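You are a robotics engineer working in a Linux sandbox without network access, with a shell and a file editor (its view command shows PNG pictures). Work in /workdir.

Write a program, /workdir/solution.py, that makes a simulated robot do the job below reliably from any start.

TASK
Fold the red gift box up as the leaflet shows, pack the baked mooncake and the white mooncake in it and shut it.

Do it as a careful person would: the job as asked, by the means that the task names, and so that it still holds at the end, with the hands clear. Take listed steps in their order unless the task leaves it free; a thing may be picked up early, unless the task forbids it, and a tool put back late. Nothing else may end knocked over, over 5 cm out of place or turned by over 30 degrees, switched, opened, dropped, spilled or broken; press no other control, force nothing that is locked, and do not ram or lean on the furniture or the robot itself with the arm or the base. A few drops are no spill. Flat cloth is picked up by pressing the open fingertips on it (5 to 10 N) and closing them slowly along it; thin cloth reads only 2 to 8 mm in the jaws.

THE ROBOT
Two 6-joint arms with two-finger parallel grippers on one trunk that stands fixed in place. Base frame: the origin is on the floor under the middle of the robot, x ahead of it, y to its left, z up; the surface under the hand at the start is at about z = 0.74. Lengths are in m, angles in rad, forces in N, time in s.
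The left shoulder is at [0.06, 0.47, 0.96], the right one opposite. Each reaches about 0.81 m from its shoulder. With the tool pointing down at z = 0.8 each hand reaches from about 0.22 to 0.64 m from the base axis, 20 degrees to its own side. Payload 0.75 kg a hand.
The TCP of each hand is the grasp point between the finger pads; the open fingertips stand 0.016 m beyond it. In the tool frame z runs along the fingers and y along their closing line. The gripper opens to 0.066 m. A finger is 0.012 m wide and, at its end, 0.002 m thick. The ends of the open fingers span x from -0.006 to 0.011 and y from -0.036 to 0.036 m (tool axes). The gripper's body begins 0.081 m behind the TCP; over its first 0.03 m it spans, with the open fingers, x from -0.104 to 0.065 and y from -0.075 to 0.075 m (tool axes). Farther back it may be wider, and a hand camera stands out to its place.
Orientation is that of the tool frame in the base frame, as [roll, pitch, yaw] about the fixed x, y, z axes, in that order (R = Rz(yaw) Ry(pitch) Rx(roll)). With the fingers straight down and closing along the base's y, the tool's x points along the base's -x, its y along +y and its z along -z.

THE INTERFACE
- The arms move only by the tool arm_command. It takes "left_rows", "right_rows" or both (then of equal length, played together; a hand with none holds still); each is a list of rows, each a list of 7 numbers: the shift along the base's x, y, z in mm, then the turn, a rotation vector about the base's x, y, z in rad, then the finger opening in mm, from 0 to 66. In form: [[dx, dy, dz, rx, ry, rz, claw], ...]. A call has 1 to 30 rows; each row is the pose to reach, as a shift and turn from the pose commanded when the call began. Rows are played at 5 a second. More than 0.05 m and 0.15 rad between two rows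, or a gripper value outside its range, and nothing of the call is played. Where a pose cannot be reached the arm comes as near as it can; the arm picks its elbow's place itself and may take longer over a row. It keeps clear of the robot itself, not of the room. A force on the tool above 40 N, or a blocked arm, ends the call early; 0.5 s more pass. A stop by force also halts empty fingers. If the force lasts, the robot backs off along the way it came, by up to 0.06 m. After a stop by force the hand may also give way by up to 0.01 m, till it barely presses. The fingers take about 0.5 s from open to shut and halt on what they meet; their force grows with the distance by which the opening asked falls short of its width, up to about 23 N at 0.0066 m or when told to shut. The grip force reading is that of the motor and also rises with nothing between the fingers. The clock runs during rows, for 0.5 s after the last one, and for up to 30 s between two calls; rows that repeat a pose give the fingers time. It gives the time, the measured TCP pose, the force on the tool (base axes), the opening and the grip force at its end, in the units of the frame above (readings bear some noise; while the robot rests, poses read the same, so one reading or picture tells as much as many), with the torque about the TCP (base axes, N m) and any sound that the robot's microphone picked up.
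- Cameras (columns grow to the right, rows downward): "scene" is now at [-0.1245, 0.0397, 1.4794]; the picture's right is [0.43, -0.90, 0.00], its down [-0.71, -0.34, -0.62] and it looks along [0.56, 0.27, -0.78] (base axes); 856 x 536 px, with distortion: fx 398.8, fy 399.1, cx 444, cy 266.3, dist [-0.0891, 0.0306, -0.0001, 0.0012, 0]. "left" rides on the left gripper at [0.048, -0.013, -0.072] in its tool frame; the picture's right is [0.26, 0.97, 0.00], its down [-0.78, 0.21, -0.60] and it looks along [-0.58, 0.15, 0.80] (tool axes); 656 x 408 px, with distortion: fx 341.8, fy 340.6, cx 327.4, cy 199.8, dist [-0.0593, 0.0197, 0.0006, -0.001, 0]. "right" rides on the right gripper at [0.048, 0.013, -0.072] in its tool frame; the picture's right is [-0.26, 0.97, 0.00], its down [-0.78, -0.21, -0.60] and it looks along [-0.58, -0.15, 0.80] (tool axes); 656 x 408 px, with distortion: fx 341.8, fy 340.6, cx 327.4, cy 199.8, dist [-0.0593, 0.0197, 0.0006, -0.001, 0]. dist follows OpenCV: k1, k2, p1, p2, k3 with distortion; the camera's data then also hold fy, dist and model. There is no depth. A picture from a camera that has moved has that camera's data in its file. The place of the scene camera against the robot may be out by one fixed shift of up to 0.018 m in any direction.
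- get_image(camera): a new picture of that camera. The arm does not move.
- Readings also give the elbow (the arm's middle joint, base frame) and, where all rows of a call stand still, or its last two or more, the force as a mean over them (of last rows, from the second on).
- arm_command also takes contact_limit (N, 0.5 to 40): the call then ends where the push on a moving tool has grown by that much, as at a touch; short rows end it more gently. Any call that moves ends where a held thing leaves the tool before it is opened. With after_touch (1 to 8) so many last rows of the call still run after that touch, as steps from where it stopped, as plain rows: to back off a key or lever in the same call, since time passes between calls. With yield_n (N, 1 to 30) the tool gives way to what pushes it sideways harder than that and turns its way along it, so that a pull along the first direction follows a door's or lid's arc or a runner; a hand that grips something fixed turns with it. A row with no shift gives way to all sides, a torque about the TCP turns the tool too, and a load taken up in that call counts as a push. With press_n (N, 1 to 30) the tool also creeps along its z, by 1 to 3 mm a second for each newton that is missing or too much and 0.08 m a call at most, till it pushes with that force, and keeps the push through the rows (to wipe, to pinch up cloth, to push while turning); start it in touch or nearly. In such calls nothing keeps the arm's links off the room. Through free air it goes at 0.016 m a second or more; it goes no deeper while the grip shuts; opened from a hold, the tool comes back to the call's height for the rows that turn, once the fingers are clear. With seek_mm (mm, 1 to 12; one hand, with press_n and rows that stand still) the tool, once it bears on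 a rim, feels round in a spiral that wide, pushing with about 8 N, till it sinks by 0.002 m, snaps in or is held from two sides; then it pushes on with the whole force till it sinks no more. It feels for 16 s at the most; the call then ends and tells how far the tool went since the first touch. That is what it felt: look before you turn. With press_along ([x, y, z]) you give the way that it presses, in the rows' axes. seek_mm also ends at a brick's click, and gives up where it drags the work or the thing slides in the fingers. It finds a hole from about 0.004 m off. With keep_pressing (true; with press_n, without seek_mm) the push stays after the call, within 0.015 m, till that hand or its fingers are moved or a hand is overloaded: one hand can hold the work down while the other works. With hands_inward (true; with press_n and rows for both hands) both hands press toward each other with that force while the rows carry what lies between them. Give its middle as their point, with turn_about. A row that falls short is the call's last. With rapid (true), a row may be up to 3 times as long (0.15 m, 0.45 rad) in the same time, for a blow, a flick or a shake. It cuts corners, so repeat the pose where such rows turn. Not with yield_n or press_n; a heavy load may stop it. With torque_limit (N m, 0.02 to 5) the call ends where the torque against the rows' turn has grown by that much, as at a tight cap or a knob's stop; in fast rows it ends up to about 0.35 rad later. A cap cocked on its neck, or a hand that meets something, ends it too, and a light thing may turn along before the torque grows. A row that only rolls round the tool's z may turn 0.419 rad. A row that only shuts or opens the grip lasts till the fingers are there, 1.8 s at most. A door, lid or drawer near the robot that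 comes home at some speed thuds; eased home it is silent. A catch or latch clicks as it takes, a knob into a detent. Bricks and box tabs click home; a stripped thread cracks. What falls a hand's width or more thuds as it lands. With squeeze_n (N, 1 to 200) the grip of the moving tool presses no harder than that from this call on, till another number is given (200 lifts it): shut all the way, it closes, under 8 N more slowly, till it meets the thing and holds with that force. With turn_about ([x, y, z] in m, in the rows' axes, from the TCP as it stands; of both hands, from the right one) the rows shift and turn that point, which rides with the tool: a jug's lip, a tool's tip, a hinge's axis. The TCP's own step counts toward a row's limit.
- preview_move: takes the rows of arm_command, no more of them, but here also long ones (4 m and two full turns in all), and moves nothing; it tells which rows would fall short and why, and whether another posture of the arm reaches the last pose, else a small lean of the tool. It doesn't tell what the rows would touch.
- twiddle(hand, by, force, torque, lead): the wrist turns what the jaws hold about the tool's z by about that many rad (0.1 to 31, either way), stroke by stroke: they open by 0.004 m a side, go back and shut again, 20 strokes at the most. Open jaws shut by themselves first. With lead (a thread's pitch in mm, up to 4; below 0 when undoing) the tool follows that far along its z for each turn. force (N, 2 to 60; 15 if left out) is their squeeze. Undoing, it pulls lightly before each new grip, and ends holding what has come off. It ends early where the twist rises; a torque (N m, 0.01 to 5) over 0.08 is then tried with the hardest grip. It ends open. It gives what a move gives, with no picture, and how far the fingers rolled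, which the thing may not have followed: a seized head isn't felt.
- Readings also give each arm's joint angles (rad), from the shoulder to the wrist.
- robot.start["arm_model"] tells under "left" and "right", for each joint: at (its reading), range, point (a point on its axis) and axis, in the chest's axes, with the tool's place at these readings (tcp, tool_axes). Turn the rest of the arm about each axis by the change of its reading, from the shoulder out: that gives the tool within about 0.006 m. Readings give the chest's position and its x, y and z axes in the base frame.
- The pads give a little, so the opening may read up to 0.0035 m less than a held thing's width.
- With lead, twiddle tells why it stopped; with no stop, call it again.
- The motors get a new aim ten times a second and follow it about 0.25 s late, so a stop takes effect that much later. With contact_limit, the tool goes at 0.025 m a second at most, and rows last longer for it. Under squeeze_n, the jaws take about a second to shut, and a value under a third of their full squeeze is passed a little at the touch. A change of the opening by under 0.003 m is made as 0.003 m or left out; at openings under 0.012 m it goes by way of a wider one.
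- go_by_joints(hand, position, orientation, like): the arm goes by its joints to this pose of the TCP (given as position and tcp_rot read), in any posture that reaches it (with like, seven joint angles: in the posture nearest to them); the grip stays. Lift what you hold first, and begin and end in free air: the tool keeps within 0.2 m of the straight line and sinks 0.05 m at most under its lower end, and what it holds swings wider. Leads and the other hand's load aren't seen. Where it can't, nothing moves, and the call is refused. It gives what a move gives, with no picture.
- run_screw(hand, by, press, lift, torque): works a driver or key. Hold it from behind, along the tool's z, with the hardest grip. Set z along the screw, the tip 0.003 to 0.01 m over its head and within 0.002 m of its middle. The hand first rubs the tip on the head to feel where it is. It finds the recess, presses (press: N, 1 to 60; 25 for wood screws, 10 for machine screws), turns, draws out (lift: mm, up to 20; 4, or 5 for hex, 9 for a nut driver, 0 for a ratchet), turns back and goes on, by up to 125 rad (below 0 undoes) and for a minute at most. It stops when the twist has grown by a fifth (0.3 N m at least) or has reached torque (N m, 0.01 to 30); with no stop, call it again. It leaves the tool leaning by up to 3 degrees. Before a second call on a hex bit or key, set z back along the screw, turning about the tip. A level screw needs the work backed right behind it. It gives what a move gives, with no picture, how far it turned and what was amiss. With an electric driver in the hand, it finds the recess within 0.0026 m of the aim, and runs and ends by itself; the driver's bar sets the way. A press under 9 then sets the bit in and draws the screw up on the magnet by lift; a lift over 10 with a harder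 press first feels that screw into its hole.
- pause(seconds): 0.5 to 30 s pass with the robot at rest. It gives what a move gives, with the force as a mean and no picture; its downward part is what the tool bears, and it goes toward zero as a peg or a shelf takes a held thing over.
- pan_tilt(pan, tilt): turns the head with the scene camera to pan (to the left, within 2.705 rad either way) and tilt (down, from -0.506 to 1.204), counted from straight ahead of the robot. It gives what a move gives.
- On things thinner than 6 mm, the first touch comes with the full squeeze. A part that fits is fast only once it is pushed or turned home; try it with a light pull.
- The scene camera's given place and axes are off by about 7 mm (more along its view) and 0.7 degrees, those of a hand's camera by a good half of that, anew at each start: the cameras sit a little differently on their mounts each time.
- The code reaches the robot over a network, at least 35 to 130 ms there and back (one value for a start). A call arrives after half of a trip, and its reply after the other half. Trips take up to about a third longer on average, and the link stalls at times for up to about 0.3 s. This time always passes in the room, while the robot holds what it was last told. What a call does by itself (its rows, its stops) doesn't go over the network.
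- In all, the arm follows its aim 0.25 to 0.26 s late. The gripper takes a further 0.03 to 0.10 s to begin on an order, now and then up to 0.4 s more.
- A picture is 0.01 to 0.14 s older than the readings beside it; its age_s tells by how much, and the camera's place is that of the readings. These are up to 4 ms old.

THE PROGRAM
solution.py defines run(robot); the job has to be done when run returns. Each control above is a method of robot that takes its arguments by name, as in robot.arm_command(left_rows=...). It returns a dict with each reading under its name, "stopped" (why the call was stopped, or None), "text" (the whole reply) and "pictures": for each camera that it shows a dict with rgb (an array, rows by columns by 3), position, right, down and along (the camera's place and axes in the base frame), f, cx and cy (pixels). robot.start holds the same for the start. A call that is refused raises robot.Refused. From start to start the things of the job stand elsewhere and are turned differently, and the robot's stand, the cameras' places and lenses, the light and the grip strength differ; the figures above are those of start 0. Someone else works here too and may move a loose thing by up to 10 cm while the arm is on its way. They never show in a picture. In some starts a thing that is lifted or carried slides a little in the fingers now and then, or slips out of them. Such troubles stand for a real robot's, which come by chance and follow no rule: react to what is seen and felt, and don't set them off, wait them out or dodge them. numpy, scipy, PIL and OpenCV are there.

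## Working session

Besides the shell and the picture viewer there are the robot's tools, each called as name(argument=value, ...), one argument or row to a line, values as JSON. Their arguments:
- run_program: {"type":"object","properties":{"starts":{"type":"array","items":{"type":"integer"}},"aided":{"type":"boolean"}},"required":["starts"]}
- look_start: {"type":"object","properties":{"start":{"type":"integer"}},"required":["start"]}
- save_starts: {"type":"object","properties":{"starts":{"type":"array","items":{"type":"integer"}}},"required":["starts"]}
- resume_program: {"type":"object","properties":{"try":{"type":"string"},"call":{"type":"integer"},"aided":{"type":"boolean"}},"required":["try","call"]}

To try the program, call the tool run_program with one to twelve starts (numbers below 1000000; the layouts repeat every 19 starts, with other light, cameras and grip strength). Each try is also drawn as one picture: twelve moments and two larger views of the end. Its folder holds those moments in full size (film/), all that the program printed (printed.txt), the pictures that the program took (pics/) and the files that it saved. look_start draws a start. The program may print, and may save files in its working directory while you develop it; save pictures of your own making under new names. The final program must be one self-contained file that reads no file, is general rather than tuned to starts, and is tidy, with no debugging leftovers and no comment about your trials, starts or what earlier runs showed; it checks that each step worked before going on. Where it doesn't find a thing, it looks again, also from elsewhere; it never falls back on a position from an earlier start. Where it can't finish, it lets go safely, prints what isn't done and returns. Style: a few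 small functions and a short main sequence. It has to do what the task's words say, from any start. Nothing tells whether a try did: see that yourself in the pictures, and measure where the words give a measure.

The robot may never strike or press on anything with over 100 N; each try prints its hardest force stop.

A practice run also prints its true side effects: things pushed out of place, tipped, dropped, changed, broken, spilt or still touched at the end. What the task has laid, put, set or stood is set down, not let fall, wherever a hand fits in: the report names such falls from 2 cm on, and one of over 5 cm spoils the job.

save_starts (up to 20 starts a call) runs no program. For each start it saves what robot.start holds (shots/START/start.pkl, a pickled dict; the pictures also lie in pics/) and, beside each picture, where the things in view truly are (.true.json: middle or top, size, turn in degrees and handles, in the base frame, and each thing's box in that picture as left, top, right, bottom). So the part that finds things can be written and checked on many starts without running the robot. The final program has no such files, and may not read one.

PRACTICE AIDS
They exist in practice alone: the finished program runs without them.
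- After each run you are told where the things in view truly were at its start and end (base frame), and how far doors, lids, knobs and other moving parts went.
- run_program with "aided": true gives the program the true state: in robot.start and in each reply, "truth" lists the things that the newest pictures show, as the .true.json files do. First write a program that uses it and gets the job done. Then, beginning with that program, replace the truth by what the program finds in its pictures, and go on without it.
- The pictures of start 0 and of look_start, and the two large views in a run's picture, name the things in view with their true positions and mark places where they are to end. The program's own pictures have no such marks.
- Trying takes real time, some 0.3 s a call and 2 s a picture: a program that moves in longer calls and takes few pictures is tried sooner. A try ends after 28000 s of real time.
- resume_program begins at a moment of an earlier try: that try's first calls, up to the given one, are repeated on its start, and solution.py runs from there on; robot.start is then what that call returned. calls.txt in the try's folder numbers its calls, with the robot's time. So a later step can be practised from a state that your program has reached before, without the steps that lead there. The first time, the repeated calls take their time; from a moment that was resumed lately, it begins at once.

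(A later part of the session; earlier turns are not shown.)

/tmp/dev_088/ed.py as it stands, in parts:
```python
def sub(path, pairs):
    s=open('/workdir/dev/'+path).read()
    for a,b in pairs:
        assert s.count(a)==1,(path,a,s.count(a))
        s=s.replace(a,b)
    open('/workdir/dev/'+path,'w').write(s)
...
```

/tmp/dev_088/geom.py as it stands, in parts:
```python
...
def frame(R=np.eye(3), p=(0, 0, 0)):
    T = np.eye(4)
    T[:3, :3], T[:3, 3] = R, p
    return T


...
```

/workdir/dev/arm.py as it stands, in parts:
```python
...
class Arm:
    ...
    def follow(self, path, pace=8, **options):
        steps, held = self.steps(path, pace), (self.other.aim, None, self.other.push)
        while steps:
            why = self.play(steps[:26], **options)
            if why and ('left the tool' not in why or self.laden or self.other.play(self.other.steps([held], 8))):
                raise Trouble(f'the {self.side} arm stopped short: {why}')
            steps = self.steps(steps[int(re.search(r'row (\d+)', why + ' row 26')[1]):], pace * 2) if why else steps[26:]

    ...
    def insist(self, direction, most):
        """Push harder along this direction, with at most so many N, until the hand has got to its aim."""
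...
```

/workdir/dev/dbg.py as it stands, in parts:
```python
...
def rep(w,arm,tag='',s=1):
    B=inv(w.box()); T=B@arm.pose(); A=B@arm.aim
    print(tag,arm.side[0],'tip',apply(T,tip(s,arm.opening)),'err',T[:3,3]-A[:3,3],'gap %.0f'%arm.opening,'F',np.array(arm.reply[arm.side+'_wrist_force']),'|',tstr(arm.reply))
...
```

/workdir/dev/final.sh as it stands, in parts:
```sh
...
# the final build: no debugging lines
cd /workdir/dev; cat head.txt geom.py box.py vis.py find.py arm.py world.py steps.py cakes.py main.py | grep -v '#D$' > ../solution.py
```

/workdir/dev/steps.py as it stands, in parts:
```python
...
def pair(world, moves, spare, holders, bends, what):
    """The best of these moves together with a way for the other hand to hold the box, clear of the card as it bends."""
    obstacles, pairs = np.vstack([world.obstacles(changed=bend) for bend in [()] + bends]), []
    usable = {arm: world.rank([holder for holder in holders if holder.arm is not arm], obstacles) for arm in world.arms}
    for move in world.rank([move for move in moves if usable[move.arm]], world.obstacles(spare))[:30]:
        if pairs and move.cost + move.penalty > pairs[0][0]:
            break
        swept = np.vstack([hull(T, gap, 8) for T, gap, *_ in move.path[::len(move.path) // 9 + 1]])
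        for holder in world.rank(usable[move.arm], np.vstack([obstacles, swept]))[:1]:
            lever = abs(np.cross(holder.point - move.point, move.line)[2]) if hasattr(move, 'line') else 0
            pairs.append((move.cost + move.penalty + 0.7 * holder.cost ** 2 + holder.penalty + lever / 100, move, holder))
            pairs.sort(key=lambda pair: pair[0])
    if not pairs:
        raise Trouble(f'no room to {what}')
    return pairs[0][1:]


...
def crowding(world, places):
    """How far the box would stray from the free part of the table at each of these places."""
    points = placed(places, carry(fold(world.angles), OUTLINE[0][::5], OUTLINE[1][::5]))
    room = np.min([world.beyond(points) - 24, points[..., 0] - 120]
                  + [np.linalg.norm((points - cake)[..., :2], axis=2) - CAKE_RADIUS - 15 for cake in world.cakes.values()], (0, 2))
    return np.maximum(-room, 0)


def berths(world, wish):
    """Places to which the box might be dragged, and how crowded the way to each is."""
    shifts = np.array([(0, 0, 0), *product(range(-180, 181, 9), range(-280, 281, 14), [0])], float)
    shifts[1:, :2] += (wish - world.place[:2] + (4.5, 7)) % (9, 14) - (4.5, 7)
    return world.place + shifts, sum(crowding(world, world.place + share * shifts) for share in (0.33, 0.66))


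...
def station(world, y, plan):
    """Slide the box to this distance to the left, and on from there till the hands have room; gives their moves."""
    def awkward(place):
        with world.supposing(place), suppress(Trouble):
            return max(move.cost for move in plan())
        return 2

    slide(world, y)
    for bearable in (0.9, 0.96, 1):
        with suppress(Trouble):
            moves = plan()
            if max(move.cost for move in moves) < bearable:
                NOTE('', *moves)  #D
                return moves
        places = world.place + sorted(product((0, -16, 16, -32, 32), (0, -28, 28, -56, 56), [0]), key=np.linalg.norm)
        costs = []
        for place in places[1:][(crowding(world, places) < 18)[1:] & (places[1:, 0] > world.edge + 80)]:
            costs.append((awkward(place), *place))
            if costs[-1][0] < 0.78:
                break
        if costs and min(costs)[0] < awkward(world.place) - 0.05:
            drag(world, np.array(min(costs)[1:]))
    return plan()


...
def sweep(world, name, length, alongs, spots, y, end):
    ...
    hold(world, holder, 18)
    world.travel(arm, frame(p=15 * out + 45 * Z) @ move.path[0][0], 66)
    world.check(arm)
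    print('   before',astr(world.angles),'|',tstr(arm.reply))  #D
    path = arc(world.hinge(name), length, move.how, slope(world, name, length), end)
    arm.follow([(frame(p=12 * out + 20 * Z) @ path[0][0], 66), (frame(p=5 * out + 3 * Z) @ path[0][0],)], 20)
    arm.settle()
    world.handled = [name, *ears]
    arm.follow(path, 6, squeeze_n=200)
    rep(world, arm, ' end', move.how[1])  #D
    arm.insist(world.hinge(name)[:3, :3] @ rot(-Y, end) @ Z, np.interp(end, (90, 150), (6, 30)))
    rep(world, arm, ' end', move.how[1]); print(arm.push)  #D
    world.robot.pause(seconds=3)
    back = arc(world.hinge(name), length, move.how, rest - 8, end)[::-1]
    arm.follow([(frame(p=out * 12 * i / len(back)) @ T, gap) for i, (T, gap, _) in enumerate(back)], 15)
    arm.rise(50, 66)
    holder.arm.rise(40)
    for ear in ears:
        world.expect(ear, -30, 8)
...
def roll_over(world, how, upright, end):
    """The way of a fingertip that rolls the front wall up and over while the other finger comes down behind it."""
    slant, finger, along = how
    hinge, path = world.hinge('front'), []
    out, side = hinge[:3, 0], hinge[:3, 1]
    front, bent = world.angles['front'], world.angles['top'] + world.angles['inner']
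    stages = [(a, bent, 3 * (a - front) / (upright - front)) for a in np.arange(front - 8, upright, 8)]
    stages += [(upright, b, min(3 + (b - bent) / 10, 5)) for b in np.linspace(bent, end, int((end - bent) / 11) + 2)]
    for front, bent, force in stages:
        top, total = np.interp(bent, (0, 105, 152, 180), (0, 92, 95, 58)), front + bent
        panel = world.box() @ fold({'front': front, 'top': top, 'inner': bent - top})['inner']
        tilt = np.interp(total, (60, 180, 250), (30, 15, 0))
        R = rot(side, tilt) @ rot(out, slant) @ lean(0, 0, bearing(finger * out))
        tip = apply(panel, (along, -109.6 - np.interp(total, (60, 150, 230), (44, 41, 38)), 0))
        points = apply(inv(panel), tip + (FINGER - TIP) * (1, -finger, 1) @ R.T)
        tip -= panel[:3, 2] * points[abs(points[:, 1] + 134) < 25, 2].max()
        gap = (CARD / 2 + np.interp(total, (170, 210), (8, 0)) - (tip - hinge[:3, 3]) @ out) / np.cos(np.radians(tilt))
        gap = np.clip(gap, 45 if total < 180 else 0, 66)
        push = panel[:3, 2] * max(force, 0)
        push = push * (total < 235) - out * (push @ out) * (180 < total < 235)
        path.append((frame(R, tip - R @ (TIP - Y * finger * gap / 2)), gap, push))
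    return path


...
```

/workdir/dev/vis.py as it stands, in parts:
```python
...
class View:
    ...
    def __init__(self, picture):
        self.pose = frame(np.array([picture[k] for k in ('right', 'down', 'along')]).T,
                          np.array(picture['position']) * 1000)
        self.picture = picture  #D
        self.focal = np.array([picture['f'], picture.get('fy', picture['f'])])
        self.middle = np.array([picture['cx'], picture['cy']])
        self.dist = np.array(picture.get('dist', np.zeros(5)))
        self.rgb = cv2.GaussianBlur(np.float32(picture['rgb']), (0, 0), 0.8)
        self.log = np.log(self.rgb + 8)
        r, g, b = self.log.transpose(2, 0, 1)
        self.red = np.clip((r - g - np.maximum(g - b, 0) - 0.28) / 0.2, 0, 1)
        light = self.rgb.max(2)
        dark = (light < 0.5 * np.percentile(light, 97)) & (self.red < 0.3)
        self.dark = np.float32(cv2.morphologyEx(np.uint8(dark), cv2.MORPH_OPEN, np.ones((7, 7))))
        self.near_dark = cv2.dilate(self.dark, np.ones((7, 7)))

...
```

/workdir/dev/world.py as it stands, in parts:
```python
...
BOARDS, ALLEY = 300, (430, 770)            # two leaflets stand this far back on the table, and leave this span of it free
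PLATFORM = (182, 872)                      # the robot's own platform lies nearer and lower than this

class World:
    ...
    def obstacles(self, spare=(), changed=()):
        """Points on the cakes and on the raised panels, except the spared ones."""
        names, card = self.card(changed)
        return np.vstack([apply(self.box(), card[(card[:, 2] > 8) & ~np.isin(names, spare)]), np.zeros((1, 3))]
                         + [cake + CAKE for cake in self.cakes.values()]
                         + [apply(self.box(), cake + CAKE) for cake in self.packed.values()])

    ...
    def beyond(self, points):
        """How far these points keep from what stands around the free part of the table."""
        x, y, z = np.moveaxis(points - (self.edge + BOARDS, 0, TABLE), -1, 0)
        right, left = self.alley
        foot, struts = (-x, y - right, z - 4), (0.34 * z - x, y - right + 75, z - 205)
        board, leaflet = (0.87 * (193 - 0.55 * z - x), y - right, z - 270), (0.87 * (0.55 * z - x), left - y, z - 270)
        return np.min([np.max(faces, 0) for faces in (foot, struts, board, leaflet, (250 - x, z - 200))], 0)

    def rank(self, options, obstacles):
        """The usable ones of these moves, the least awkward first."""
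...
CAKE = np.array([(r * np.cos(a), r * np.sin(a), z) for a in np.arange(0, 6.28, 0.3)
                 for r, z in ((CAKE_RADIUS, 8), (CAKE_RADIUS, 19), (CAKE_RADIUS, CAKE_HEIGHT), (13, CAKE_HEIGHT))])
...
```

```bash
cd /workdir/dev; cat arm.py cakes.py; cat head.txt
```

```text
# ---------------------------------------------------------------- the arms
SHOULDER = {'left': np.array([60., 470, 960]), 'right': np.array([60., -470, 960])}
UPPER, FOREARM, HAND = np.array([59.55, 0, 300]), 300.0, 199.8
PLAY = np.array([4.8, 10.4, 7.8, 2, 2, 4]) / 1000          # rad that friction holds each joint back
GIVE = np.array([4, 2.6, 2.65, 11, 7, 20]) / 1000          # rad that it gives for each N m
DOWN = np.diag([-1., 1, -1])
TIP = np.array([3.7, 0, 16.3])                             # between the fingertips, in the tool's frame


class Trouble(Exception):
    """A step did not go as planned."""


def spin(axis, angle):
    return cv2.Rodrigues(axis * angle)[0]


def chain(side, q):
    """The tool's frame, and a point on each joint's axis and that axis."""
    waist = spin(Z, q[0])
    upper = waist @ spin(Y, q[1])
    fore = upper @ spin(Y, q[2])
    rolled = fore @ spin(Z, q[3])
    tool = rolled @ spin(Y, q[4]) @ spin(Z, q[5])
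    shoulder = SHOULDER[side]
    elbow = shoulder + upper @ UPPER
    wrist = elbow + fore[:, 2] * FOREARM
    return (frame(tool, wrist + tool[:, 2] * HAND), np.array([shoulder, shoulder, elbow, wrist, wrist, wrist]),
            np.array([Z, waist[:, 1], waist[:, 1], fore[:, 2], rolled[:, 1], tool[:, 2]]))


def joints(side, T):
    """The joint angles that put the tool there."""
    x, y, z = T[:3, 3] - T[:3, 2] * HAND - SHOULDER[side]
    upper, offset, out = np.linalg.norm(UPPER), np.arctan2(UPPER[0], UPPER[2]), np.hypot(x, y)
    bend = np.arccos(np.clip((out ** 2 + z ** 2 - upper ** 2 - FOREARM ** 2) / (2 * upper * FOREARM), -1, 1))
    q = [np.arctan2(y, x), np.arctan2(out, z) - np.arctan2(FOREARM * np.sin(bend), upper + FOREARM * np.cos(bend))
         - offset, bend + offset]
    M = (spin(Z, q[0]) @ spin(Y, q[1] + q[2])).T @ T[:3, :3]
    return np.array(q + [np.arctan2(M[1, 2], M[0, 2]), np.arccos(np.clip(M[2, 2], -1, 1)), np.arctan2(M[2, 1], -M[2, 0])])


def strain(side, T):
    """How near this pose takes the arm to its limits; from 1 on it is out of bounds."""
    _, shoulder, elbow, roll, pitch, turn = np.degrees(joints(side, T))
    return max((95 - elbow) / 55, (elbow - 120) / 40, (shoulder - 30) / 36, (abs(roll) - 70) / 60,
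               (45 - pitch) / 30, (pitch - 90) / 30, (abs(turn) - 120) / 45, 0)


def give(side, q, push):
    """How far the joints give under the arm's own weight and while the fingertips push with this force."""
    tool, points, axes = chain(side, q)
    torque = np.zeros(6)
    for force, place, count in ((-7.8 * Z, points[1:3].mean(0), 2), (-7.8 * Z, points[2:4].mean(0), 3),
                                (-8.8 * Z, apply(tool, (-10, 0, -110)), 6), (-push, apply(tool, TIP), 6)):
        torque[:count] += (axes * np.cross(place - points, force / 1000)).sum(1)[:count]
    return GIVE * torque


def wedging(side, A, B):
    """Fingertips that stick on their way from A to B: how hard the soft joints wedge them down, for each N of drag."""
    tool, points, axes = chain(side, joints(side, A))
    levers = np.cross(axes, apply(tool, TIP) - points)
    force = np.linalg.solve(levers.T * GIVE @ levers, apply(B, TIP) - apply(A, TIP))
    return -force[2] / np.linalg.norm(force[:2])


def between(side, A, B, share):
    """On the straight way from A to B, turned as the joints would turn it."""
    a, b = joints(side, A), joints(side, B)
    turn = rotvec(B[:3, :3] @ A[:3, :3].T)
    direct = np.linalg.norm(turn) < 0.3 and abs(a - b).max() < 1
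    R = spin(turn, share) @ A[:3, :3] if direct else chain(side, a + (b - a) * share)[0][:3, :3]
    return frame(R, A[:3, 3] + (B[:3, 3] - A[:3, 3]) * share)


def apart(A, B):
    """Distance and angle (degrees) between two frames."""
    return np.linalg.norm(A[:3, 3] - B[:3, 3]), np.degrees(np.linalg.norm(rotvec(A[:3, :3] @ B[:3, :3].T)))


def wrapped(angle):
    return (angle + np.pi) % (2 * np.pi) - np.pi


class Arm:
    """One arm, driven in true poses: its errors of reading, its sag and its friction are allowed for."""
    MIDDLE = np.array([400, 150, TABLE])

    def __init__(self, robot, side):
        self.robot, self.side = robot, side
        self.signs = np.array([-1, 1, 1, -1, 1, -1]) if side == 'left' else np.ones(6)
        self.error = np.zeros(12)          # of the six joints; shift and turn of the whole arm
        self.other = None                  # the other arm
        self.laden = False                 # whether it carries a cake
        self.lost = True                   # whether the pose that the robot was last told is in doubt
        self.lens = View(robot.start['pictures'][side])
        self.clicks = 0                    # heard while it moved
        self.take(robot.start)
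        self.mount, self.mount_seen = inv(self.lens.pose) @ self.read, False      # the tool in the camera's frame
        self.command, self.aim, self.gap = self.read, self.read, round(self.opening)
        self.lead, self.trim, self.push = np.zeros(6), np.zeros(3), np.zeros(3)

    def take(self, reply):
        self.read = frame(Rotation.from_euler('xyz', reply[self.side + '_tcp_rot']).as_matrix(),
                          np.array(reply[self.side + '_position']) * 1000)
        self.q = np.delete(reply[self.side + '_joint angles'], 2) * self.signs
        self.q[:3] = joints(self.side, self.read)[:3]
        self.opening = reply[self.side + '_finger_gap'] * 1000
        self.reply = reply

    def pose(self, error=None):
        error = self.error if error is None else error
        return nudge(self.MIDDLE, error[6:]) @ chain(self.side, self.q + error[:6])[0]

    def motors(self, T):
        return joints(self.side, inv(nudge(self.MIDDLE, self.error[6:])) @ T) - self.error[:6]

    def view(self):
        """A new picture of this hand's camera, with the camera where it truly is."""
        view = View(self.robot.get_image(camera=self.side)['pictures'][self.side])
        mount = None if self.mount_seen else fit_fingers(view, self.mount, self.opening)
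        if not self.mount_seen: print('mount',self.side,None if mount is None else (mount[:3,3]-self.mount[:3,3]))  #D
        if mount is not None:
            self.mount, self.mount_seen = mount, True
        view.pose = self.pose() @ inv(self.mount)
        return view

    def bend_elbow(self):
        """A straight arm may fold the wrong way; swinging the hand in against the wrist's stop bends it the right way."""
        for _ in range(4):
            if self.reply[self.side + '_joint angles'][3] < 0.3:
                _, points, axes = chain(self.side, self.q)
                rows = {self.side + '_rows': [[0, 0, 0, *map(float, 0.07 * i * axes[1]), 66] for i in range(1, 6)]}
                self.take(self.robot.arm_command(**rows, turn_about=((points[4] - self.read[:3, 3]) / 1000).tolist()))

    def anchor(self, T):
        """Go there by the joints, which also makes the commanded pose known."""
        q = self.motors(T)
        command = chain(self.side, q - give(self.side, q, np.zeros(3)))[0]
        self.take(self.robot.go_by_joints(
            hand=self.side, position=(command[:3, 3] / 1000).tolist(), like=np.insert(q * self.signs, 2, 0).tolist(),
            orientation=Rotation.from_matrix(command[:3, :3]).as_euler('xyz').tolist()))
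        self.command, self.aim, self.lead, self.push, self.lost = command, T, np.zeros(6), np.zeros(3), False
        if self.reply['stopped'] or apart(T, self.pose())[0] > 25:
            raise Trouble(f'the {self.side} arm does not get to its aim')

    def rows(self, steps):
        """Rows for these (pose, opening, push) steps, which become the arm's aim."""
        start, before, rows = self.command, self.motors(self.aim), []
        for self.aim, self.gap, self.push in steps:
            last, q = self.command, self.motors(frame(p=self.trim) @ self.aim)
            self.lead = np.clip(self.lead + 10 * wrapped(self.motors(self.aim) - before), -PLAY, PLAY)
            before = self.motors(self.aim)
            self.command = chain(self.side, q + self.lead - give(self.side, q, self.push))[0]
            count = int(max(np.divide(apart(last, self.command), (48, 8.2)))) + 1
            for T in (between(self.side, last, self.command, (i + 1) / count) for i in range(count)):
                rows.append([*map(float, T[:3, 3] - start[:3, 3]), *map(float, rotvec(T[:3, :3] @ start[:3, :3].T)),
                             float(np.clip(self.gap, 0, 66))])
        return rows

    def steps(self, path, pace):
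        """The waypoints (pose[, opening[, push]]) cut into steps of at most pace mm."""
        steps, (A, a, f) = [], (self.aim, self.gap, self.push)
        for B, b, g in ((*point, None, None)[:3] for point in path):
            b, g = a if b is None else b, np.zeros(3) if g is None else g
            turn = sum(apart(between(self.side, A, B, i / 4), between(self.side, A, B, (i + 1) / 4))[1] for i in range(4))
            count = int(max(apart(A, B)[0] + np.linalg.norm(g - f), turn * max(pace / 6.5, 1.2), abs(b - a) / 2) / pace) + 1
            steps += [(between(self.side, A, B, s), a + (b - a) * s, f + (g - f) * s) for s in np.arange(1, count + 1) / count]
            A, a, f = B, b, g
        return steps

    def halted(self):
        self.command, self.aim, self.lead, self.push, self.lost = self.read, self.pose(), np.zeros(6), np.zeros(3), True

    def play(self, steps, beside=None, **options):
        """One call with these steps, and those beside them for the other arm; gives why it stopped short, if it did."""
        rows = {arm.side + '_rows': arm.rows(own) for arm, own in ((self, steps), (self.other, beside)) if own}
        reply = self.robot.arm_command(**rows, **options)
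        why = reply['stopped'] or 'out of reach' * ('out of reach' in reply['text'])
        if why: print('   STOP',self.side,why[:90],[np.array(reply[s+'_position'])*1000 for s in ('left','right')])  #D
        self.clicks += str(reply.get('heard')).count('click')
        for arm in (self, self.other):
            arm.take(reply)
            if why:
                arm.halted()
        return why

    def follow(self, path, pace=8, **options):
        steps, held = self.steps(path, pace), (self.other.aim, None, self.other.push)
        while steps:
            why = self.play(steps[:26], **options)
            if why and ('left the tool' not in why or self.laden or self.other.play(self.other.steps([held], 8))):
                raise Trouble(f'the {self.side} arm stopped short: {why}')
            steps = self.steps(steps[int(re.search(r'row (\d+)', why + ' row 26')[1]):], pace * 2) if why else steps[26:]

    def go(self, T=None, gap=None, push=None, pace=30, **options):
        self.follow([(self.aim if T is None else T, gap, push)], pace, **options)

    def rise(self, height, gap=None):
        self.go(frame(p=Z * height) @ self.aim, gap, pace=min(30, height / 2))

    def insist(self, direction, most):
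        """Push harder along this direction, with at most so many N, until the hand has got to its aim."""
        for _ in range(5):
            miss = (self.aim[:3, 3] - self.pose()[:3, 3]) @ direction
            more = min(0.9 * miss, most - self.push @ direction)
            if more < 1:
                break
            self.go(push=self.push + more * direction, pace=4)
        return miss

    def arrive(self):
        """In free air: make the commanded pose known again, if a stop has changed it."""
        if apart(self.aim, self.pose())[0] > 7 or self.lost: print('   arrive',self.side,(self.pose()-self.aim)[:3,3],self.trim,self.lost)  #D
        if self.lost or apart(self.aim, self.pose())[0] > 12:
            with suppress(self.robot.Refused):
                self.anchor(self.aim)

    def settle(self, within=0.7):
        """In free air: take out what is left between the aim and the pose."""
        for _ in range(4):
            aim, miss = self.aim, self.aim[:3, 3] - self.pose()[:3, 3]
            if not within < np.linalg.norm(miss) < 8:
                break
            self.trim = np.clip(self.trim + 0.4 * miss, -4, 4)
            self.aim = self.pose()
            self.go(aim)


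def lean(azimuth, tilt, heading):
    """A hand whose closing line heads that way when upright, leaning back toward the azimuth (all in degrees)."""
    return rot(rot(Z, azimuth) @ Y, tilt) @ rot(Z, heading - 90) @ DOWN


def fingertip(R, point, finger=0, gap=0):
    """The pose with this finger's tip (+1, -1; 0: between both) over the point and its lowest corner at that height."""
    corners = [(x, s * (gap / 2 + y), 0) for x in (-5, 5) for y in (0, 2) for s in ((finger,) if finger else (1, -1))]
    offset = R @ (TIP + Y * finger * gap / 2)
    offset[2] = ((TIP + corners) @ R[2]).min()
    return frame(R, point - offset)


def block(*spans):
    """Points on a grid that fills these (from, to) spans."""
    axes = [np.linspace(a, b, int(abs(b - a) / 16) + 2) for a, b in spans]
    return np.stack(np.meshgrid(*axes), -1).reshape(-1, 3)


BODY = np.vstack([block((-22, 22), (-75, 75), (-69, -100)), block((45, 65), (-25, 25), (-68, -100)),
                  block((-108, -22), (-22, 22), (-89, -124)), block((-30, 30), (-32, 32), (-115, -215))])
FINGER = np.array([(x, y, TIP[2] - d) for d in np.arange(0, 85, 6) for x in (-1.3 - 0.345 * d, 3.7, 8.75 + 0.2 * d)
                   for y in (0.09 * d, 2 + 0.46 * d)])


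def hull(T, gap, pad=0):
    """Points on the hand; its body may be padded."""
    body = BODY + pad * np.sign(BODY - (0, 0, -100))
    return apply(T, np.vstack([body] + [(FINGER + Y * gap / 2) * (1, s, 1) for s in (1, -1)]))


# ---------------------------------------------------------------- the cakes
GRIP_HEIGHT, ASIDE_Y = 17, -180            # where the fingertips take a cake; where cakes wait, out of the way


def grip(centre, heading, tilt):
    R = rot(rot(Z, heading) @ X, tilt) @ lean(0, 0, heading)
    return frame(R, centre + Z * GRIP_HEIGHT - R @ TIP)


def cake_views(world, arm, T, around):
    """Poses from which to look at a cake: first from behind this gripping pose, if any, then from straight above."""
    if T is not None:
        yield raised(T, 15) @ frame(p=(25, 0, -50))
    turns = [lean(0, 0, heading) @ rot(Y, tilt) for heading in range(0, 360, 30) for tilt in (15, 30)]
    aside = apply(inv(arm.mount), (0, -30, 210))
    moves = [Move(arm, [(frame(R, around - R @ aside), 66)], (R @ inv(arm.mount)[:3, 2])[2]) for R in turns]
    for move in world.rank(moves, world.obstacles())[:6:2]:
        yield move.path[0][0]


def look_at_cake(world, arm, name, T, around):
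    for pose in cake_views(world, arm, T, around):
        world.travel(arm, pose, 66)
        view = arm.view()
        DEBUGPIC(view)  #D
        cake = search_cake(view, name == 'baked', around, 120)
        print('   cake',name,NPIC,around,'seen',cake,'true',CAKE_TRUTH(arm.reply,name))  #D
        if cake is not None:
            return cake
    raise Trouble(f'the {name} cake is not where it should be')


def find_cake(world, name):
    """Where a cake stands; if that is not known, the hands' cameras search the box and the table."""
    for spot in [world.box()[:3, 3]] + [np.array([world.edge + 140, y, TABLE]) for y in range(-160, 440, 140)]:
        if name not in world.cakes:
            arm = world.left if spot[1] > 0 else world.right
            world.park(arm.other)
            with suppress(Trouble):
                world.cakes[name] = look_at_cake(world, arm, name, None, spot)
    if name not in world.cakes:
        raise Trouble(f'cannot find the {name} cake')
    return world.cakes[name]


def reach_for_cake(world, name, goals, hows, spare, room):
    """Choose how to carry a cake to one of these places, and bring the open fingers to just over it."""
    for _ in range(6):
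        cake = world.cakes.pop(name)
        obstacles, world.cakes[name] = world.obstacles(spare), cake
        moves = [Move(arm, [(grip(cake, *how), 66), (raised(grip(goal, *how), 2), room - 1)],
                      penalty + abs(how[1]) / 100 + max(-how[1], 0) / 100, how=how, goal=goal)
                 for arm, (goal, penalty), how in product(world.arms, goals, hows)]
        move = best(world, moves, obstacles, f'carry the {name} cake')
        arm = move.arm
        NOTE('cake %s'%(move.how,), move)  #D
        world.park(arm.other)
        world.cakes[name] = seen = look_at_cake(world, arm, name, move.path[0][0], cake)
        if np.linalg.norm(seen - cake) > 12:
            continue
        world.travel(arm, raised(grip(seen, *move.how), 45), 66)
        arm.go(raised(arm.aim, -23), pace=12)
        arm.settle()
        view = arm.view()
        DEBUGPIC(view)  #D
        close = search_cake(view, name == 'baked', seen, 20, 0.5)
        print('   close',NPIC,None if close is None else close-seen)  #D
        if close is not None and np.linalg.norm(close - seen) < 8:
            world.cakes[name] = close
            return move
        arm.rise(40)
    raise Trouble(f'the {name} cake does not show under the fingers')


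def carry_cake(world, name, goals, hows, spare, room):
    """Take a cake with a light grip and set it down at one of these places, opening by so much; gives where it stands."""
    find_cake(world, name)
    move = reach_for_cake(world, name, goals, hows, spare, room)
    arm, cake = move.arm, world.cakes.pop(name)
    start, end, obstacles = grip(cake, *move.how), grip(move.goal, *move.how), world.obstacles()
    near = np.linalg.norm(np.linspace(cake, move.goal, 30)[:, None, :2] - obstacles[:, :2], axis=2).min(0) < 42
    height = min(obstacles[near, 2].max(initial=TABLE) - TABLE, 55) + 12
    arm.follow([(raised(start, 18),), (start,)], 8)
    arm.follow([(start, 0)], 40, squeeze_n=4)
    arm.follow([(start, 0)] * 5, 40)
    print('   grip %.1f'%arm.opening,arm.reply[arm.side+'_gripper_force'],'height',height)  #D
    if not 45 < arm.opening < 58:
        raise Trouble(f'the {name} cake is not in the fingers')
    arm.laden = True
    arm.go(raised(start, height), pace=12)
    arm.go(raised(end, height + TABLE - move.goal[2]), pace=15)
    arm.go(raised(end, 9), pace=12)
    arm.settle()
    DEBUGPIC(arm.view())  #D
    print('   grip %.1f'%arm.opening,arm.reply[arm.side+'_gripper_force'],'true',CAKE_TRUTH(arm.reply,name))  #D
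    arm.go(end, pace=4)
    arm.laden = False
    arm.follow([(end, room)] * 4, 40, squeeze_n=200)
    arm.rise(55)
    return look_at_cake(world, arm, name, end, move.goal)


def clear_table(world, slack):
    """Stand the cakes aside, so that the blank can be moved about; a far one is handed on from arm to arm."""
    hows, slots = list(product(range(0, 360, 20), (0, 15, -15, 30, -30))), max(world.edge + 55, 335) + np.array([0, 95])
    for name in sorted(set(CAKES) - set(world.packed), key=lambda name: world.cakes.get(name, Y)[1]) * 2:
        if world.cakes.get(name, Y)[1] > ASIDE_Y + slack:
            others = np.array([cake for other, cake in world.cakes.items() if other != name] + [(0, 0, 0)])
            card = apply(world.box(), world.card()[1])
            goals = [np.array([x, y, TABLE]) for y in (ASIDE_Y, -20) for x in slots[0] + 19 * np.arange(-4, 11) if x > world.edge + 50]
            goals = [(goal, abs(goal[0] - slots).min() / 60 if goal[1] == ASIDE_Y else 3) for goal in goals
                     if np.linalg.norm((card - goal)[:, :2], axis=1).min() > 55 and np.linalg.norm(others - goal, axis=1).min() > 74]
            world.cakes[name] = carry_cake(world, name, goals, hows, (), 62)


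def pack_cake(world, name):
    """Set a cake down in the box, beside the other one."""
    def in_box():
        return apply(inv(world.box()), find_cake(world, name))

    if not (abs(in_box()[:2]) < (80, 50)).all():
        slide(world, LID_Y)
    world.inspect(world.right)
    spots = [-np.sign(x) * np.clip(61 - abs(x), 31, 45) for x, _, _ in world.packed.values()] or (31, -31)
    hows = list(product(np.degrees(world.place[2]) + np.array([40, -40, 140, -140]), (0, 8, -8)))
    for _ in range(3):
        x, y, _ = in_box()
        print('   packed',in_box(),tstr(world.right.reply))  #D
        if 16 < abs(x) < 47 and -11 < y < 22:
            world.packed[name] = np.array([x, y, CARD])
            del world.cakes[name]
            return
        world.cakes[name] = carry_cake(world, name, [(apply(world.box(), (x, 2.5, CARD)), 0) for x in spots], hows,
                                       set(PANELS) - set(family(['lid'])), 59)
    raise Trouble(f'the {name} cake is not in its place')
"""Fold the red gift box from its flat blank, pack both mooncakes in it and shut it."""
```

```bash
cd /workdir/dev; cat dbg.py | head -80; cat land.py ff.sh f1.sh sum.sh relook.py
```

```text
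import pickle,time
np.set_printoptions(precision=1,suppress=True,linewidth=200)
NAMES={'front wall':'front','wall top':'top','inner wall':'inner','back wall':'back','lid':'lid','lid flap':'flap'}
for a_,b_ in (('right','+'),('left','-')):
    NAMES.update({a_+' side':'side'+b_,a_+' front ear':'fear'+b_,a_+' back ear':'bear'+b_,a_+' lid wing':'wing'+b_})
def truth(o):
    t={x['name'].replace('red gift box','').strip():x for x in o.get('truth') or []}
    return {NAMES[k]:v['now'] for k,v in t.items() if 'now' in v and k in NAMES}, t.get('')
def astr(a): return ' '.join(f'{k}={v:.0f}' for k,v in sorted(a.items()) if abs(v)>1.5 and not (a.get('top',0)>80 and a.get('inner',0)>84 and k[:3] in ('fro','top','inn','sid','fea','bea','win') and -7<v-90<(11 if k[0]=='w' else 7)))
def tstr(o):
    a,b=truth(o)
    return astr(a)+(f" box {np.array(b['centre'])*1000} {b['yaw']:.0f} t{b['tilt']}" if b else '')
NPIC=[0]; SKIM=[]
def DEBUG(w,arm,view,box,fit,spread=None,unsure=()):
    NPIC[0]+=1
    pickle.dump((view.picture,box,spread,dict(w.angles),dict(w.doubt),unsure,truth(arm.reply)[0]),open(f'look{NPIC[0]:03d}.pkl','wb'))
    if fit is None: print('look',NPIC[0],'none mis %.2f'%w.misfit); return
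    if fit.share<0.75 or w.misfit>0.04: print('look',NPIC[0],arm.side[0],'n',fit.count,'share %.2f mis %.2f'%(fit.share,w.misfit),'step',fit.step[:3],np.degrees(fit.step[3:]),astr(fit.angles))
    cv2.imwrite(f'look{NPIC[0]:03d}.jpg',draw(view,fit.box,fit.angles,fit.info,1,str(NPIC[0]))[...,::-1])
def tip(side,gap): return np.array([3.7,side*gap/2,16.3])
def rep(w,arm,tag='',s=1):
    B=inv(w.box()); T=B@arm.pose(); A=B@arm.aim
    print(tag,arm.side[0],'tip',apply(T,tip(s,arm.opening)),'err',T[:3,3]-A[:3,3],'gap %.0f'%arm.opening,'F',np.array(arm.reply[arm.side+'_wrist_force']),'|',tstr(arm.reply))
def save(w,name='w.pkl'):
    pickle.dump(({k:v for k,v in w.__dict__.items() if k not in('robot','left','right','place','arms','lens')},[{k:v for k,v in a.__dict__.items() if k not in('robot','reply','error','lens','other')} for a in (w.left,w.right)]),open(name,'wb'))
def load(robot,path):
    w=World(robot); d,arms=pickle.load(open(path,'rb')); d.pop('spare',0); w.state[:]=d.pop('state'); w.__dict__.update(d)
    for a,d in zip((w.left,w.right),arms): a.lost=False; a.__dict__.update(d)
    w.locked=w.locked or FIRST>10
    return w
def start_from_truth(robot):
    w=World(robot); b=truth(robot.start)[1]
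    w.place[:]=b['centre'][0]*1000,b['centre'][1]*1000,np.radians(b['yaw']); w.loosen(3,1)
    return w
def NOTE(what,*moves):
    t='  plan '+what
    for m in moves:
        R=m.path[0][0][:3,:3]
        t+=' | %s cost %.2f tilt %.0f az %.0f cam %.0f'%(m.arm.side[0],m.cost,np.degrees(np.arccos(-R[2,2])),np.degrees(np.arctan2(-R[1,2],-R[0,2])),np.degrees(np.arctan2(R[1,0],R[0,0])))
    print(t)
EDGES=[195,295,195,245,295,195,245,295,295,245,245,245,295,295,245,295,295,245,295]
RIGHTS=[-350,-300,-350,-400,-250,-300,-300,-250,-250,-300,-400,-400,-250,-250,-350,-450,-450,-400,-250]
def SOUND(arm):
    t=[l for l in arm.reply['text'].split('\n') if any(k in l.lower() for k in ('sound','click','heard','microphone'))]
    if t: print('SOUND',t,[k for k in arm.reply if 'sound' in k or 'hear' in k])
    return t
def DEBUGPIC(view):
    NPIC[0]+=1
    pickle.dump((view.picture,view.pose),open(f'pic{NPIC[0]:03d}.pkl','wb'))
def fine(o,names=('front','top','inner','fear+','fear-','side+','side-')):
    a=truth(o)[0]; s=' '.join(f'{k}={a[k]:.1f}' for k in names if k in a)
    if all(k in a for k in ('front','top','inner')): s+=' tab %s'%apply(fold(a)['inner'],(45,-161.8,CARD/2))[1:].round(2).tolist()
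    return s
def CAKE_TRUTH(o,name):
    return next((np.array(x['centre'])*1000 for x in o.get('truth') or [] if x['name']==name+' mooncake'),None)
FIRST,LAST,STATE=0,99,None
def BEGIN(w):
    return (load(w.robot,STATE),FIRST) if STATE else (w,0)
def MARK(w,i):
    save(w,f'w{i}.pkl'); t=w.robot.pause(seconds=0.5+i/100)['time_s']
    print('==',i,STEPS[i][0].__name__,*STEPS[i][1:],'t=%.0f'%t,'cpu %.0f'%time.process_time(),'wall %.0f'%(time.time()-T0))
    return i<=LAST
T0=time.time()
_run=run
def run(robot):
    if STATE: robot.start['pictures']={s:robot.get_image(camera=s)['pictures'][s] for s in ('left','right')}
    _run(robot)

import builtins,sys
def print(*a,**k):
    if 'fake' in sys.argv[0]: return builtins.print(*a,**k)
    with open('log.txt','a') as f: builtins.print(*a,file=f,**k)
    if a and str(a[0]).startswith(('TROUBLE','shut','Not done')): builtins.print(' '.join(map(str,a))[:130])
import sys; K=int(sys.argv[1]); what=sys.argv[2]; sys.argv=['fake']
import fake,solution as S,numpy as np
from solution import *
f=fake.offline(K); w=S.World(f); w.edge=S.EDGES[K]; w.alley=S.RIGHTS[K]+np.array(S.ALLEY)
w.cakes={'baked':np.array([335,-180,740.]),'white':np.array([430,-180,740.])}
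name=what
done={'side+':86,'side-':86,'fear+':92,'fear-':92,'bear+':92,'bear-':92,'front':89.5,'top':85,'inner':94,'wing-':14,'flap':14}
if name=='side+': xs,ys=(325,340,355,387),(-10,20,50,80,110,140,190)
else: xs,ys=(340,355,370,387,402),(-70,-42,-14,14,42); w.angles.update(done)
w.angles[name]=14
length,alongs,spots,y,end,_=FLAPS[name.strip('+-')]
print(K,name,'  ',ys)
for x in xs:
    row=[]
    for y in ys:
        w.place[:]=x,y,0
        try:
            m,h=pair(w,sweeps(w,name,length,alongs,end),family([name]),holds(w,spots),[{name:end*i/5} for i in (2,3,4,5)],'')
            s='%s%.2f/%.2f'%(m.arm.side[0],m.cost,h.cost)
        except Trouble: s='    --    '
        row.append(s+' c%2d'%crowding(w,w.place[None])[0])
    print(x,' | '.join(row))
#!/bin/bash
# offline runs, condensed
cd /tmp; for s in "$@"; do timeout 500 python3 -u /workdir/dev/fake.py $s > f$s.txt 2>&1 & done; wait; for s in "$@"; do echo "## $s"; grep -h "TROUBLE\|sim \|Error\|Not done\|plan  \|plan cake\|drag\|haul\|shove \[\|== " f$s.txt | grep -v "slide the\|plan shove" | sed 's/miss.*//; s/ cam [-0-9]*//g; s/ tilt [-0-9]* az [-0-9]*//g;s/ cost//g; s/lag.*\] \[/[/; s/ [a-z_]* [a-z+-]* *t=.*//; s/ [a-z_]* t=.*//; s/drag \[[^]]*\]/d/; s/shove \[[^]]*\]/s/; s/  */ /g' | awk '!/plan/ || /0\.[89]/' | cut -c1-100 | tr '\n' ';' ; echo; done
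#!/bin/bash
# offline: lay_out only
cd /tmp; printf "%s\n" "$@" | xargs -P2 -I{} sh -c 'timeout 500 python3 -u /workdir/dev/fake.py {} 1 > f{}.txt 2>&1'; for s in "$@"; do echo -n "## $s"; grep -h "TROUBLE\|sim \|Error\|Not done\|drag\|haul\|shove \[" f$s.txt | sed 's/miss.*yaw/y/; s/ [lr] touch.*//; s/drag \[[^]]*\]/d/; s/shove \[ *-*\([0-9]*\)[^]]*\]/s\1/; s/  */ /g; s/ y \([-0-9]*\) .*/ \1/; s/\.//g; s/calls.*cpu \(...\).*/\1/' | cut -c1-60 | tr '\n' ';' ; echo; done
#!/bin/bash
# sum.sh RUN : troubles and step times
for d in /workdir/runs/$1_start*; do echo "--- $(basename $d) $(grep -E '^==' $d/log.txt | awk '{for(i=1;i<=NF;i++) if($i ~ /^t=/) printf "%s ", substr($i,3)}')"; awk '/^==/{s=$2} /TROUBLE|Not done|^shut|Traceback|surprise|STOP|arrive/{print s": "substr($0,1,150)}' $d/log.txt | head -${2:-7}; done
"""Re-fit saved looks: relook.py run..."""
import sys,glob,pickle; sys.path.insert(0,'/workdir')
import solution as S, numpy as np
from solution import *
tot=[0,0,0]; errs=[]; shares=[]
for r in sys.argv[1:]:
  for f in sorted(glob.glob(f'/workdir/runs/{int(r):03d}_start*/look*.pkl')):
    pic,box,spread,angles,doubt,unsure,true=pickle.load(open(f,'rb'))[:7]
    angles={n:(a if n in unsure or abs(true.get(n,a)-a)<6 else true[n]) for n,a in angles.items()}
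    fit=find_edges(View(pic),box,spread,angles,doubt,unsure); tot[0]+=1
    bad=fit is None or fit.count<40 or fit.share<0.65
    vague=[] if bad else [n for n in unsure if sum(fit.support[m] for m in family([n]))<12 or fit.doubt[n]>2.5]
    if fit: shares.append(fit.share)
    if bad or (unsure and unsure[0] in vague): tot[1]+=1; print(f[14:],'rejected',unsure,fit and (fit.count,round(fit.share,2),[(sum(fit.support[m] for m in family([n])),round(fit.doubt[n],1)) for n in unsure])); continue
    for n in unsure:
        if n in true and n not in vague:
            errs.append(fit.angles[n]-true[n])
            if abs(errs[-1])>3: print(f[14:],n,'%.0f true %.0f'%(fit.angles[n],true[n]))
print(tot,'rms',np.sqrt(np.mean(np.square(errs))),len(errs),'share',np.percentile(shares,[5,25,50]).round(2).tolist())
```

```bash
cd /workdir/dev; cat ed.py; cp -r /workdir/dev /workdir/dev_bak_102; python3 - <<'E'
from ed import sub
sub('world.py',[
("""        board, leaflet = (0.87 * (193 - 0.55 * z - x), y - right, z - 270), (0.87 * (0.55 * z - x), left - y, z - 270)
        return np.min([np.max(faces, 0) for faces in (foot, struts, board, leaflet, (250 - x, z - 200))], 0)
""","""        board, leaflet = (0.87 * (193 - 0.55 * z - x), y - right, z - 270), (0.87 * (0.55 * z - x), left - y, z - 270)
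        corner = (0.87 * (FAR_LEFT[0] + 0.55 * z - points[..., 0]), max(left - 30, FAR_LEFT[1]) - y, z - 270)
        return np.min([np.max(faces, 0) for faces in (foot, struts, board, leaflet, corner, (250 - x, z - 200))], 0)
"""),
("""PLATFORM = (182, 872) ""","""FAR_LEFT = (480, 440)                      # beyond this corner the left one may stand nearer
PLATFORM = (182, 872) """),
])
sub('steps.py',[
("""    obstacles, pairs = np.vstack([world.obstacles(changed=bend) for bend in [()] + bends]), []
""","""    obstacles = np.vstack([world.obstacles(changed=bend) for bend in [()] + bends] + [cake + 1.3 * CAKE for cake in world.cakes.values()])
    pairs = []
"""),
("""    return world.place + shifts, sum(crowding(world, world.place + share * shifts) for share in (0.33, 0.66))
""","""    crowds = np.array([crowding(world, world.place + share * shifts) for share in (0.1, 0.33, 0.66)])
    return world.place + shifts, crowds[1:].sum(0) + abs(shifts[:, 1]) * np.maximum(crowds - 16, 0).mean(0) / 2
"""),
("""        places = world.place + sorted(product((0, -16, 16, -32, 32), (0, -28, 28, -56, 56), [0]), key=np.linalg.norm)
        costs = []
        for place in places[1:][(crowding(world, places) < 18)[1:] & (places[1:, 0] > world.edge + 80)]:
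            costs.append((awkward(place), *place))
            if costs[-1][0] < 0.78:
                break
""","""        places = world.place + sorted(product((0, -14, 14, -28, 28), (0, -28, 28, -56, 56), [0]), key=np.linalg.norm)[1:]
        crowds, costs = np.maximum(crowding(world, places) - 16, 0) / 100 + (places[:, 0] < world.edge + 80), []
        for i in crowds.argsort(kind='stable')[:(crowds < 0.2).sum()]:
            costs.append((awkward(places[i]) + crowds[i], *places[i]))
            if min(costs)[0] < 0.78 + crowds[i]:
                break
"""),
("""    arm.follow(path, 6, squeeze_n=200)
    rep(world, arm, ' end', move.how[1])  #D
    arm.insist(""","""    arm.follow([(frame(p=4 * out) @ path[0][0],), path[0][:2], *path], 6, squeeze_n=200)
    rep(world, arm, ' end', move.how[1])  #D
    arm.insist("""),
("""(along, -109.6 - np.interp(total, (60, 150, 230), (44, 41, 38)), 0))""","""(along, -148, 0))"""),
])
sub('vis.py',[
("0.5 * np.percentile(light, 97))","0.5 * max(np.percentile(light, 97), 150))"),
])
E
sed -n 1,60p fake.py; grep -n "look1[12]" -r /workdir/runs/102_start58/log.txt | head; awk '/^== 10/,/^== 11/' /workdir/runs/102_start58/log.txt | cut -c1-220 | head -50
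```

```text
def sub(path, pairs):
    s=open('/workdir/dev/'+path).read()
    for a,b in pairs:
        assert s.count(a)==1,(path,a,s.count(a))
        s=s.replace(a,b)
    open('/workdir/dev/'+path,'w').write(s)
def cut(path,start,end,new):
    s=open('/workdir/dev/'+path).read(); i=s.index(start); j=s.index(end,i) if end else len(s)
    open('/workdir/dev/'+path,'w').write(s[:i]+new+s[j:])
"""A kinematic stand-in for the robot, for checking plans offline."""
import pickle,sys,numpy as np,time
sys.path.insert(0,'/workdir'); import solution as S
from scipy.spatial.transform import Rotation
class Fake:
    Refused=RuntimeError
    def __init__(s,start=16):
        s.start=pickle.load(open(f'/workdir/shots/{start}/start.pkl','rb')); s.r=dict(s.start); s.t=0; s.n=0
    def sync(s,w):
        s.w=w
    def out(s,side,T,gap=None):
        q=S.joints(side,T); q=q+S.give(side,q,np.zeros(3)); T=S.chain(side,q)[0]
        s.r[side+'_position']=list(T[:3,3]/1000); s.r[side+'_tcp_rot']=list(Rotation.from_matrix(T[:3,:3]).as_euler('xyz'))
        s.r[side+'_joint angles']=np.insert(q*(np.array([-1,1,1,-1,1,-1]) if side=='left' else 1),2,0)
        if gap is not None: s.r[side+"_finger_gap"]=(55 if gap==42 else 52 if gap==0 and s.soft else 8.6 if gap==0 and s.wall else gap)/1000
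        s.n+=1; return dict(s.r,stopped=None)
    def go_by_joints(s,hand,position,orientation,like=None):
        s.t+=3; return s.out(hand,S.frame(Rotation.from_euler('xyz',orientation).as_matrix(),np.array(position)*1000))
    soft=wall=False
    def arm_command(s,left_rows=None,right_rows=None,**o):
        s.wall=o.get('squeeze_n')==12
        s.soft=o.get('squeeze_n',4 if s.soft else 0)==4
        s.r['heard']='click click' if o.get('squeeze_n')==8 else None
        for side,rows in (('left',left_rows),('right',right_rows)):
            if rows:
                p=np.zeros(7)
                for r in rows:
                    assert np.linalg.norm(np.array(r[:3])-p[:3])<50,(r,p)
                    assert (Rotation.from_rotvec(r[3:6])*Rotation.from_rotvec(p[3:6]).inv()).magnitude()<0.15,(r,p)
                    p=np.array(r)
                s.t+=len(rows)*0.2+0.6; res=s.out(side,getattr(s.w,side).command,rows[-1][6])
        return res
    def get_image(s,camera): return s.start
    def pause(s,seconds): s.t+=seconds; return dict(s.r,time_s=s.t)
def offline(start=16):
    import json
    f=Fake(start); init=S.World.__init__
    def new(self,robot): init(self,robot); robot.sync(self)
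    S.World.__init__=new
    def look(self,arm,*a,**k):
        f.n+=1; f.pics+=1; self.doubt={k:2 for k in self.doubt}; self.spread[24:,24:]=np.diag([1,1,1e-4])
        for n in a:
            if n.startswith('wing'): self.angles[n]=max(self.angles[n],96) if self.angles[n]>80 else self.angles[n]
        return True
    def survey(self,measure):
        P=json.load(open('/workdir/dev/trueposes.json'))[start]
        t={c['name']:c for c in json.load(open(f'/workdir/shots/{start}/pics/000_scene.true.json'))['things']}
        if not self.cakes and not self.packed:
            self.place[:]=P[0]*1000,P[1]*1000,P[2]; self.cakes={n:np.array([*t[n+' mooncake']['centre'][:2],.74])*1000 for n in S.CAKES}
        self.loosen(18,4); measure(self.left)
    f.pics=0
    S.World.look=look; S.World.survey=survey; S.Arm.view=lambda *a:None; S.DEBUGPIC=lambda *a:None; S.save=lambda *a:None
    S.search_cake=lambda v,b,around,r,l=0:around; S.table_edge=lambda v,g:(S.EDGES[start],S.RIGHTS[start],0); S.tstr=lambda o:''; S.rep=lambda *a:None
    return f
if __name__=='__main__':
    f=offline(int(sys.argv[1]) if sys.argv[1:] else 16); t=time.time()
    if sys.argv[2:]: S.LAST=int(sys.argv[2])
    S.run(f); print('sim',f.t,'calls',f.n,'pics',f.pics,'cpu',time.time()-t)
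== 10 lock_front t=1039 cpu 152 wall 1319
  plan  | r cost 0.83 tilt 30 az -94 cam 176 | l cost 0.44 tilt 40 az 82 cam -98
look 110 l n 115 share 0.70 mis 0.01 step [-0.2 -1.7 -0.7] [ 0.1 -0.   0.1] bear+=94 bear-=93 fear+=93 fear-=92 front=42 side+=90 side-=84 top=9
 rolled front=41.6 top=9.8 inner=1.3 fear+=92.2 fear-=92.5 side+=89.5 side-=84.1 tab [-125.76, 82.28]
 seat front=32.1 top=9.8 inner=1.3 fear+=92.2 fear-=92.5 side+=89.5 side-=84.1 tab [-138.09, 68.93]
 shut 0.0 front=32.1 top=9.8 inner=1.3 fear+=92.2 fear-=92.5 side+=89.5 side-=84.1 tab [-138.09, 68.93]
 tilt 6 0.0 front=32.1 top=9.8 inner=1.3 fear+=92.2 fear-=92.5 side+=89.5 side-=84.1 tab [-138.09, 68.93] 0
 tilt -6 0.0 front=32.1 top=9.8 inner=1.3 fear+=92.1 fear-=92.5 side+=89.5 side-=84.1 tab [-138.09, 68.93] 0
 tilt 4 0.0 front=32.1 top=9.8 inner=1.3 fear+=92.1 fear-=92.5 side+=89.5 side-=84.1 tab [-138.09, 68.93] 0
 tilt -7 0.0 front=32.1 top=9.8 inner=1.3 fear+=92.1 fear-=92.5 side+=89.5 side-=84.1 tab [-138.09, 68.93] 0
 open front=32.1 top=9.8 inner=1.3 fear+=92.1 fear-=92.5 side+=89.5 side-=84.1 tab [-138.09, 68.93]
 press front=32.1 top=9.8 inner=1.3 fear+=92.1 fear-=92.5 side+=89.5 side-=84.1 tab [-138.09, 68.93] 0
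look 112 r n 241 share 0.80 mis 0.07 step [ 4.1 -0.6 -0.2] [ 0.   0.1 -0.2] bear+=94 bear-=93 fear+=92 fear-=92 front=31 inner=-4 side+=89 side-=84 top=90
  plan  | r cost 0.62 tilt 14 az -139 cam -6 | l cost 0.40 tilt 40 az 82 cam -98
look 113 l n 112 share 0.69 mis 0.02 step [ 0.9 -0.8 -0.4] [ 0.1  0.  -0. ] front=31
look 114 r n 184 share 0.53 mis 0.14 step [-3.5 -6.7 -2.7] [-0.4  1.  -1.8] front=32
TROUBLE lock_front () the box is not where it was | bear+=94 bear-=93 fear+=92 fear-=92 front=43 inner=3 side+=90 side-=84 top=12 box [399.  51. 741.] -2 t0
   arrive left [-1.4 -2.3 -6.5] [-0.9 -1.4 -1.5] True
   arrive right [0.1 7.2 3.3] [-0.8 -0.1 -3.4] True
search ['1.09 395 70 -4', '0.62 345 90 -36']
cake True 0.98 0.59
cake False 0.96 0.39
survey [  1.1 395.   70.   -0.1] {'baked': array([ 442.3, -184.9,  740. ]), 'white': array([ 344.1, -188.1,  740. ])}
look 115 l n 455 share 0.79 mis 0.07 step [-6.2 -1.4  3.3] [-0.5  0.4 -0.6] inner=103 top=83
look 116 l n 424 share 0.67 mis 0.07 step [-5.1  2.7  3. ] [-0.1  0.6 -0.7] bear+=95 bear-=93 fear+=91 fear-=91 front=93 inner=82 side+=88 side-=85 top=84
look 117 l n 491 share 0.66 mis 0.09 step [-4.9 -6.2  0.2] [-0.2  0.1 -0.7] inner=103
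look 118 l n 428 share 0.65 mis 0.07 step [ 0.5 -6.9 -1.5] [ 0.3  0.2 -1. ] bear+=94 bear-=93 fear+=92 fear-=92 front=32 inner=38 side+=90 side-=85 top=83
TROUBLE lock_front () cannot make out the box's front and top and inner | bear+=94 bear-=93 fear+=92 fear-=92 front=41 inner=2 side+=90 side-=84 top=11 box [399.  65. 742.] -3 t0
   arrive left [ 5.1 -0.1 17.4] [-0.9 -1.4 -1.5] True
search ['1.09 395 70 -4', '0.62 345 90 -36']
cake True 0.97 0.57
cake False 0.95 0.35
survey [  1.1 395.   70.   -0.1] {'baked': array([ 442.3, -184.9,  740. ]), 'white': array([ 344.2, -188.1,  740. ])}
look 119 l n 451 share 0.82 mis 0.06 step [-6.5 -1.6  3.3] [-0.6  0.4 -0.6] inner=103 top=83
look 120 l n 517 share 0.67 mis 0.06 step [-4.4  2.1  2.4] [-0.1  0.5 -0.6] inner=103
look 121 l n 531 share 0.68 mis 0.08 step [-5.6 -5.9  0.2] [-0.2  0.  -0.8] inner=103
look 122 l n 416 share 0.72 mis 0.03 step [-0.4  2.2  5.6] [-0.   1.  -0.4] bear+=94 bear-=93 fear+=90 fear-=93 front=37 side+=90 side-=83 top=98
TROUBLE lock_front () cannot make out the box's front and top and inner | bear+=94 bear-=93 fear+=92 fear-=92 front=41 inner=2 side+=90 side-=84 top=11 box [399.  65. 742.] -3 t0
   arrive left [ 3.3 -2.9 10.2] [-0.9 -1.4 -1.5] True
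search ['1.09 395 70 -4', '0.62 345 90 -36']
cake True 0.98 0.60
cake False 0.94 0.35
survey [  1.1 395.   70.   -0.1] {'baked': array([ 442.2, -184.8,  740. ]), 'white': array([ 344.2, -188.2,  740. ])}
look 123 l n 468 share 0.80 mis 0.07 step [-6.7 -2.4  3.2] [-0.5  0.4 -0.6] inner=103
look 124 l n 540 share 0.70 mis 0.07 step [-5.3  2.2  2.8] [-0.1  0.5 -0.7] inner=103 top=83
look 126 l n 384 share 0.61 mis 0.03 step [-0.9  2.2  5.5] [-0.1  1.1 -0.5] bear+=94 bear-=93 fear+=90 fear-=93 front=38 side+=90 side-=84 top=98
TROUBLE lock_front () cannot make out the box's front and top and inner | bear+=94 bear-=93 fear+=92 fear-=92 front=41 inner=2 side+=90 side-=84 top=11 box [399.  65. 742.] -3 t0
   arrive left [-0.5 -1.9 11.8] [-0.9 -1.4 -1.5] True
search ['1.09 395 70 -4', '0.62 345 90 -36']
cake True 0.98 0.61
```

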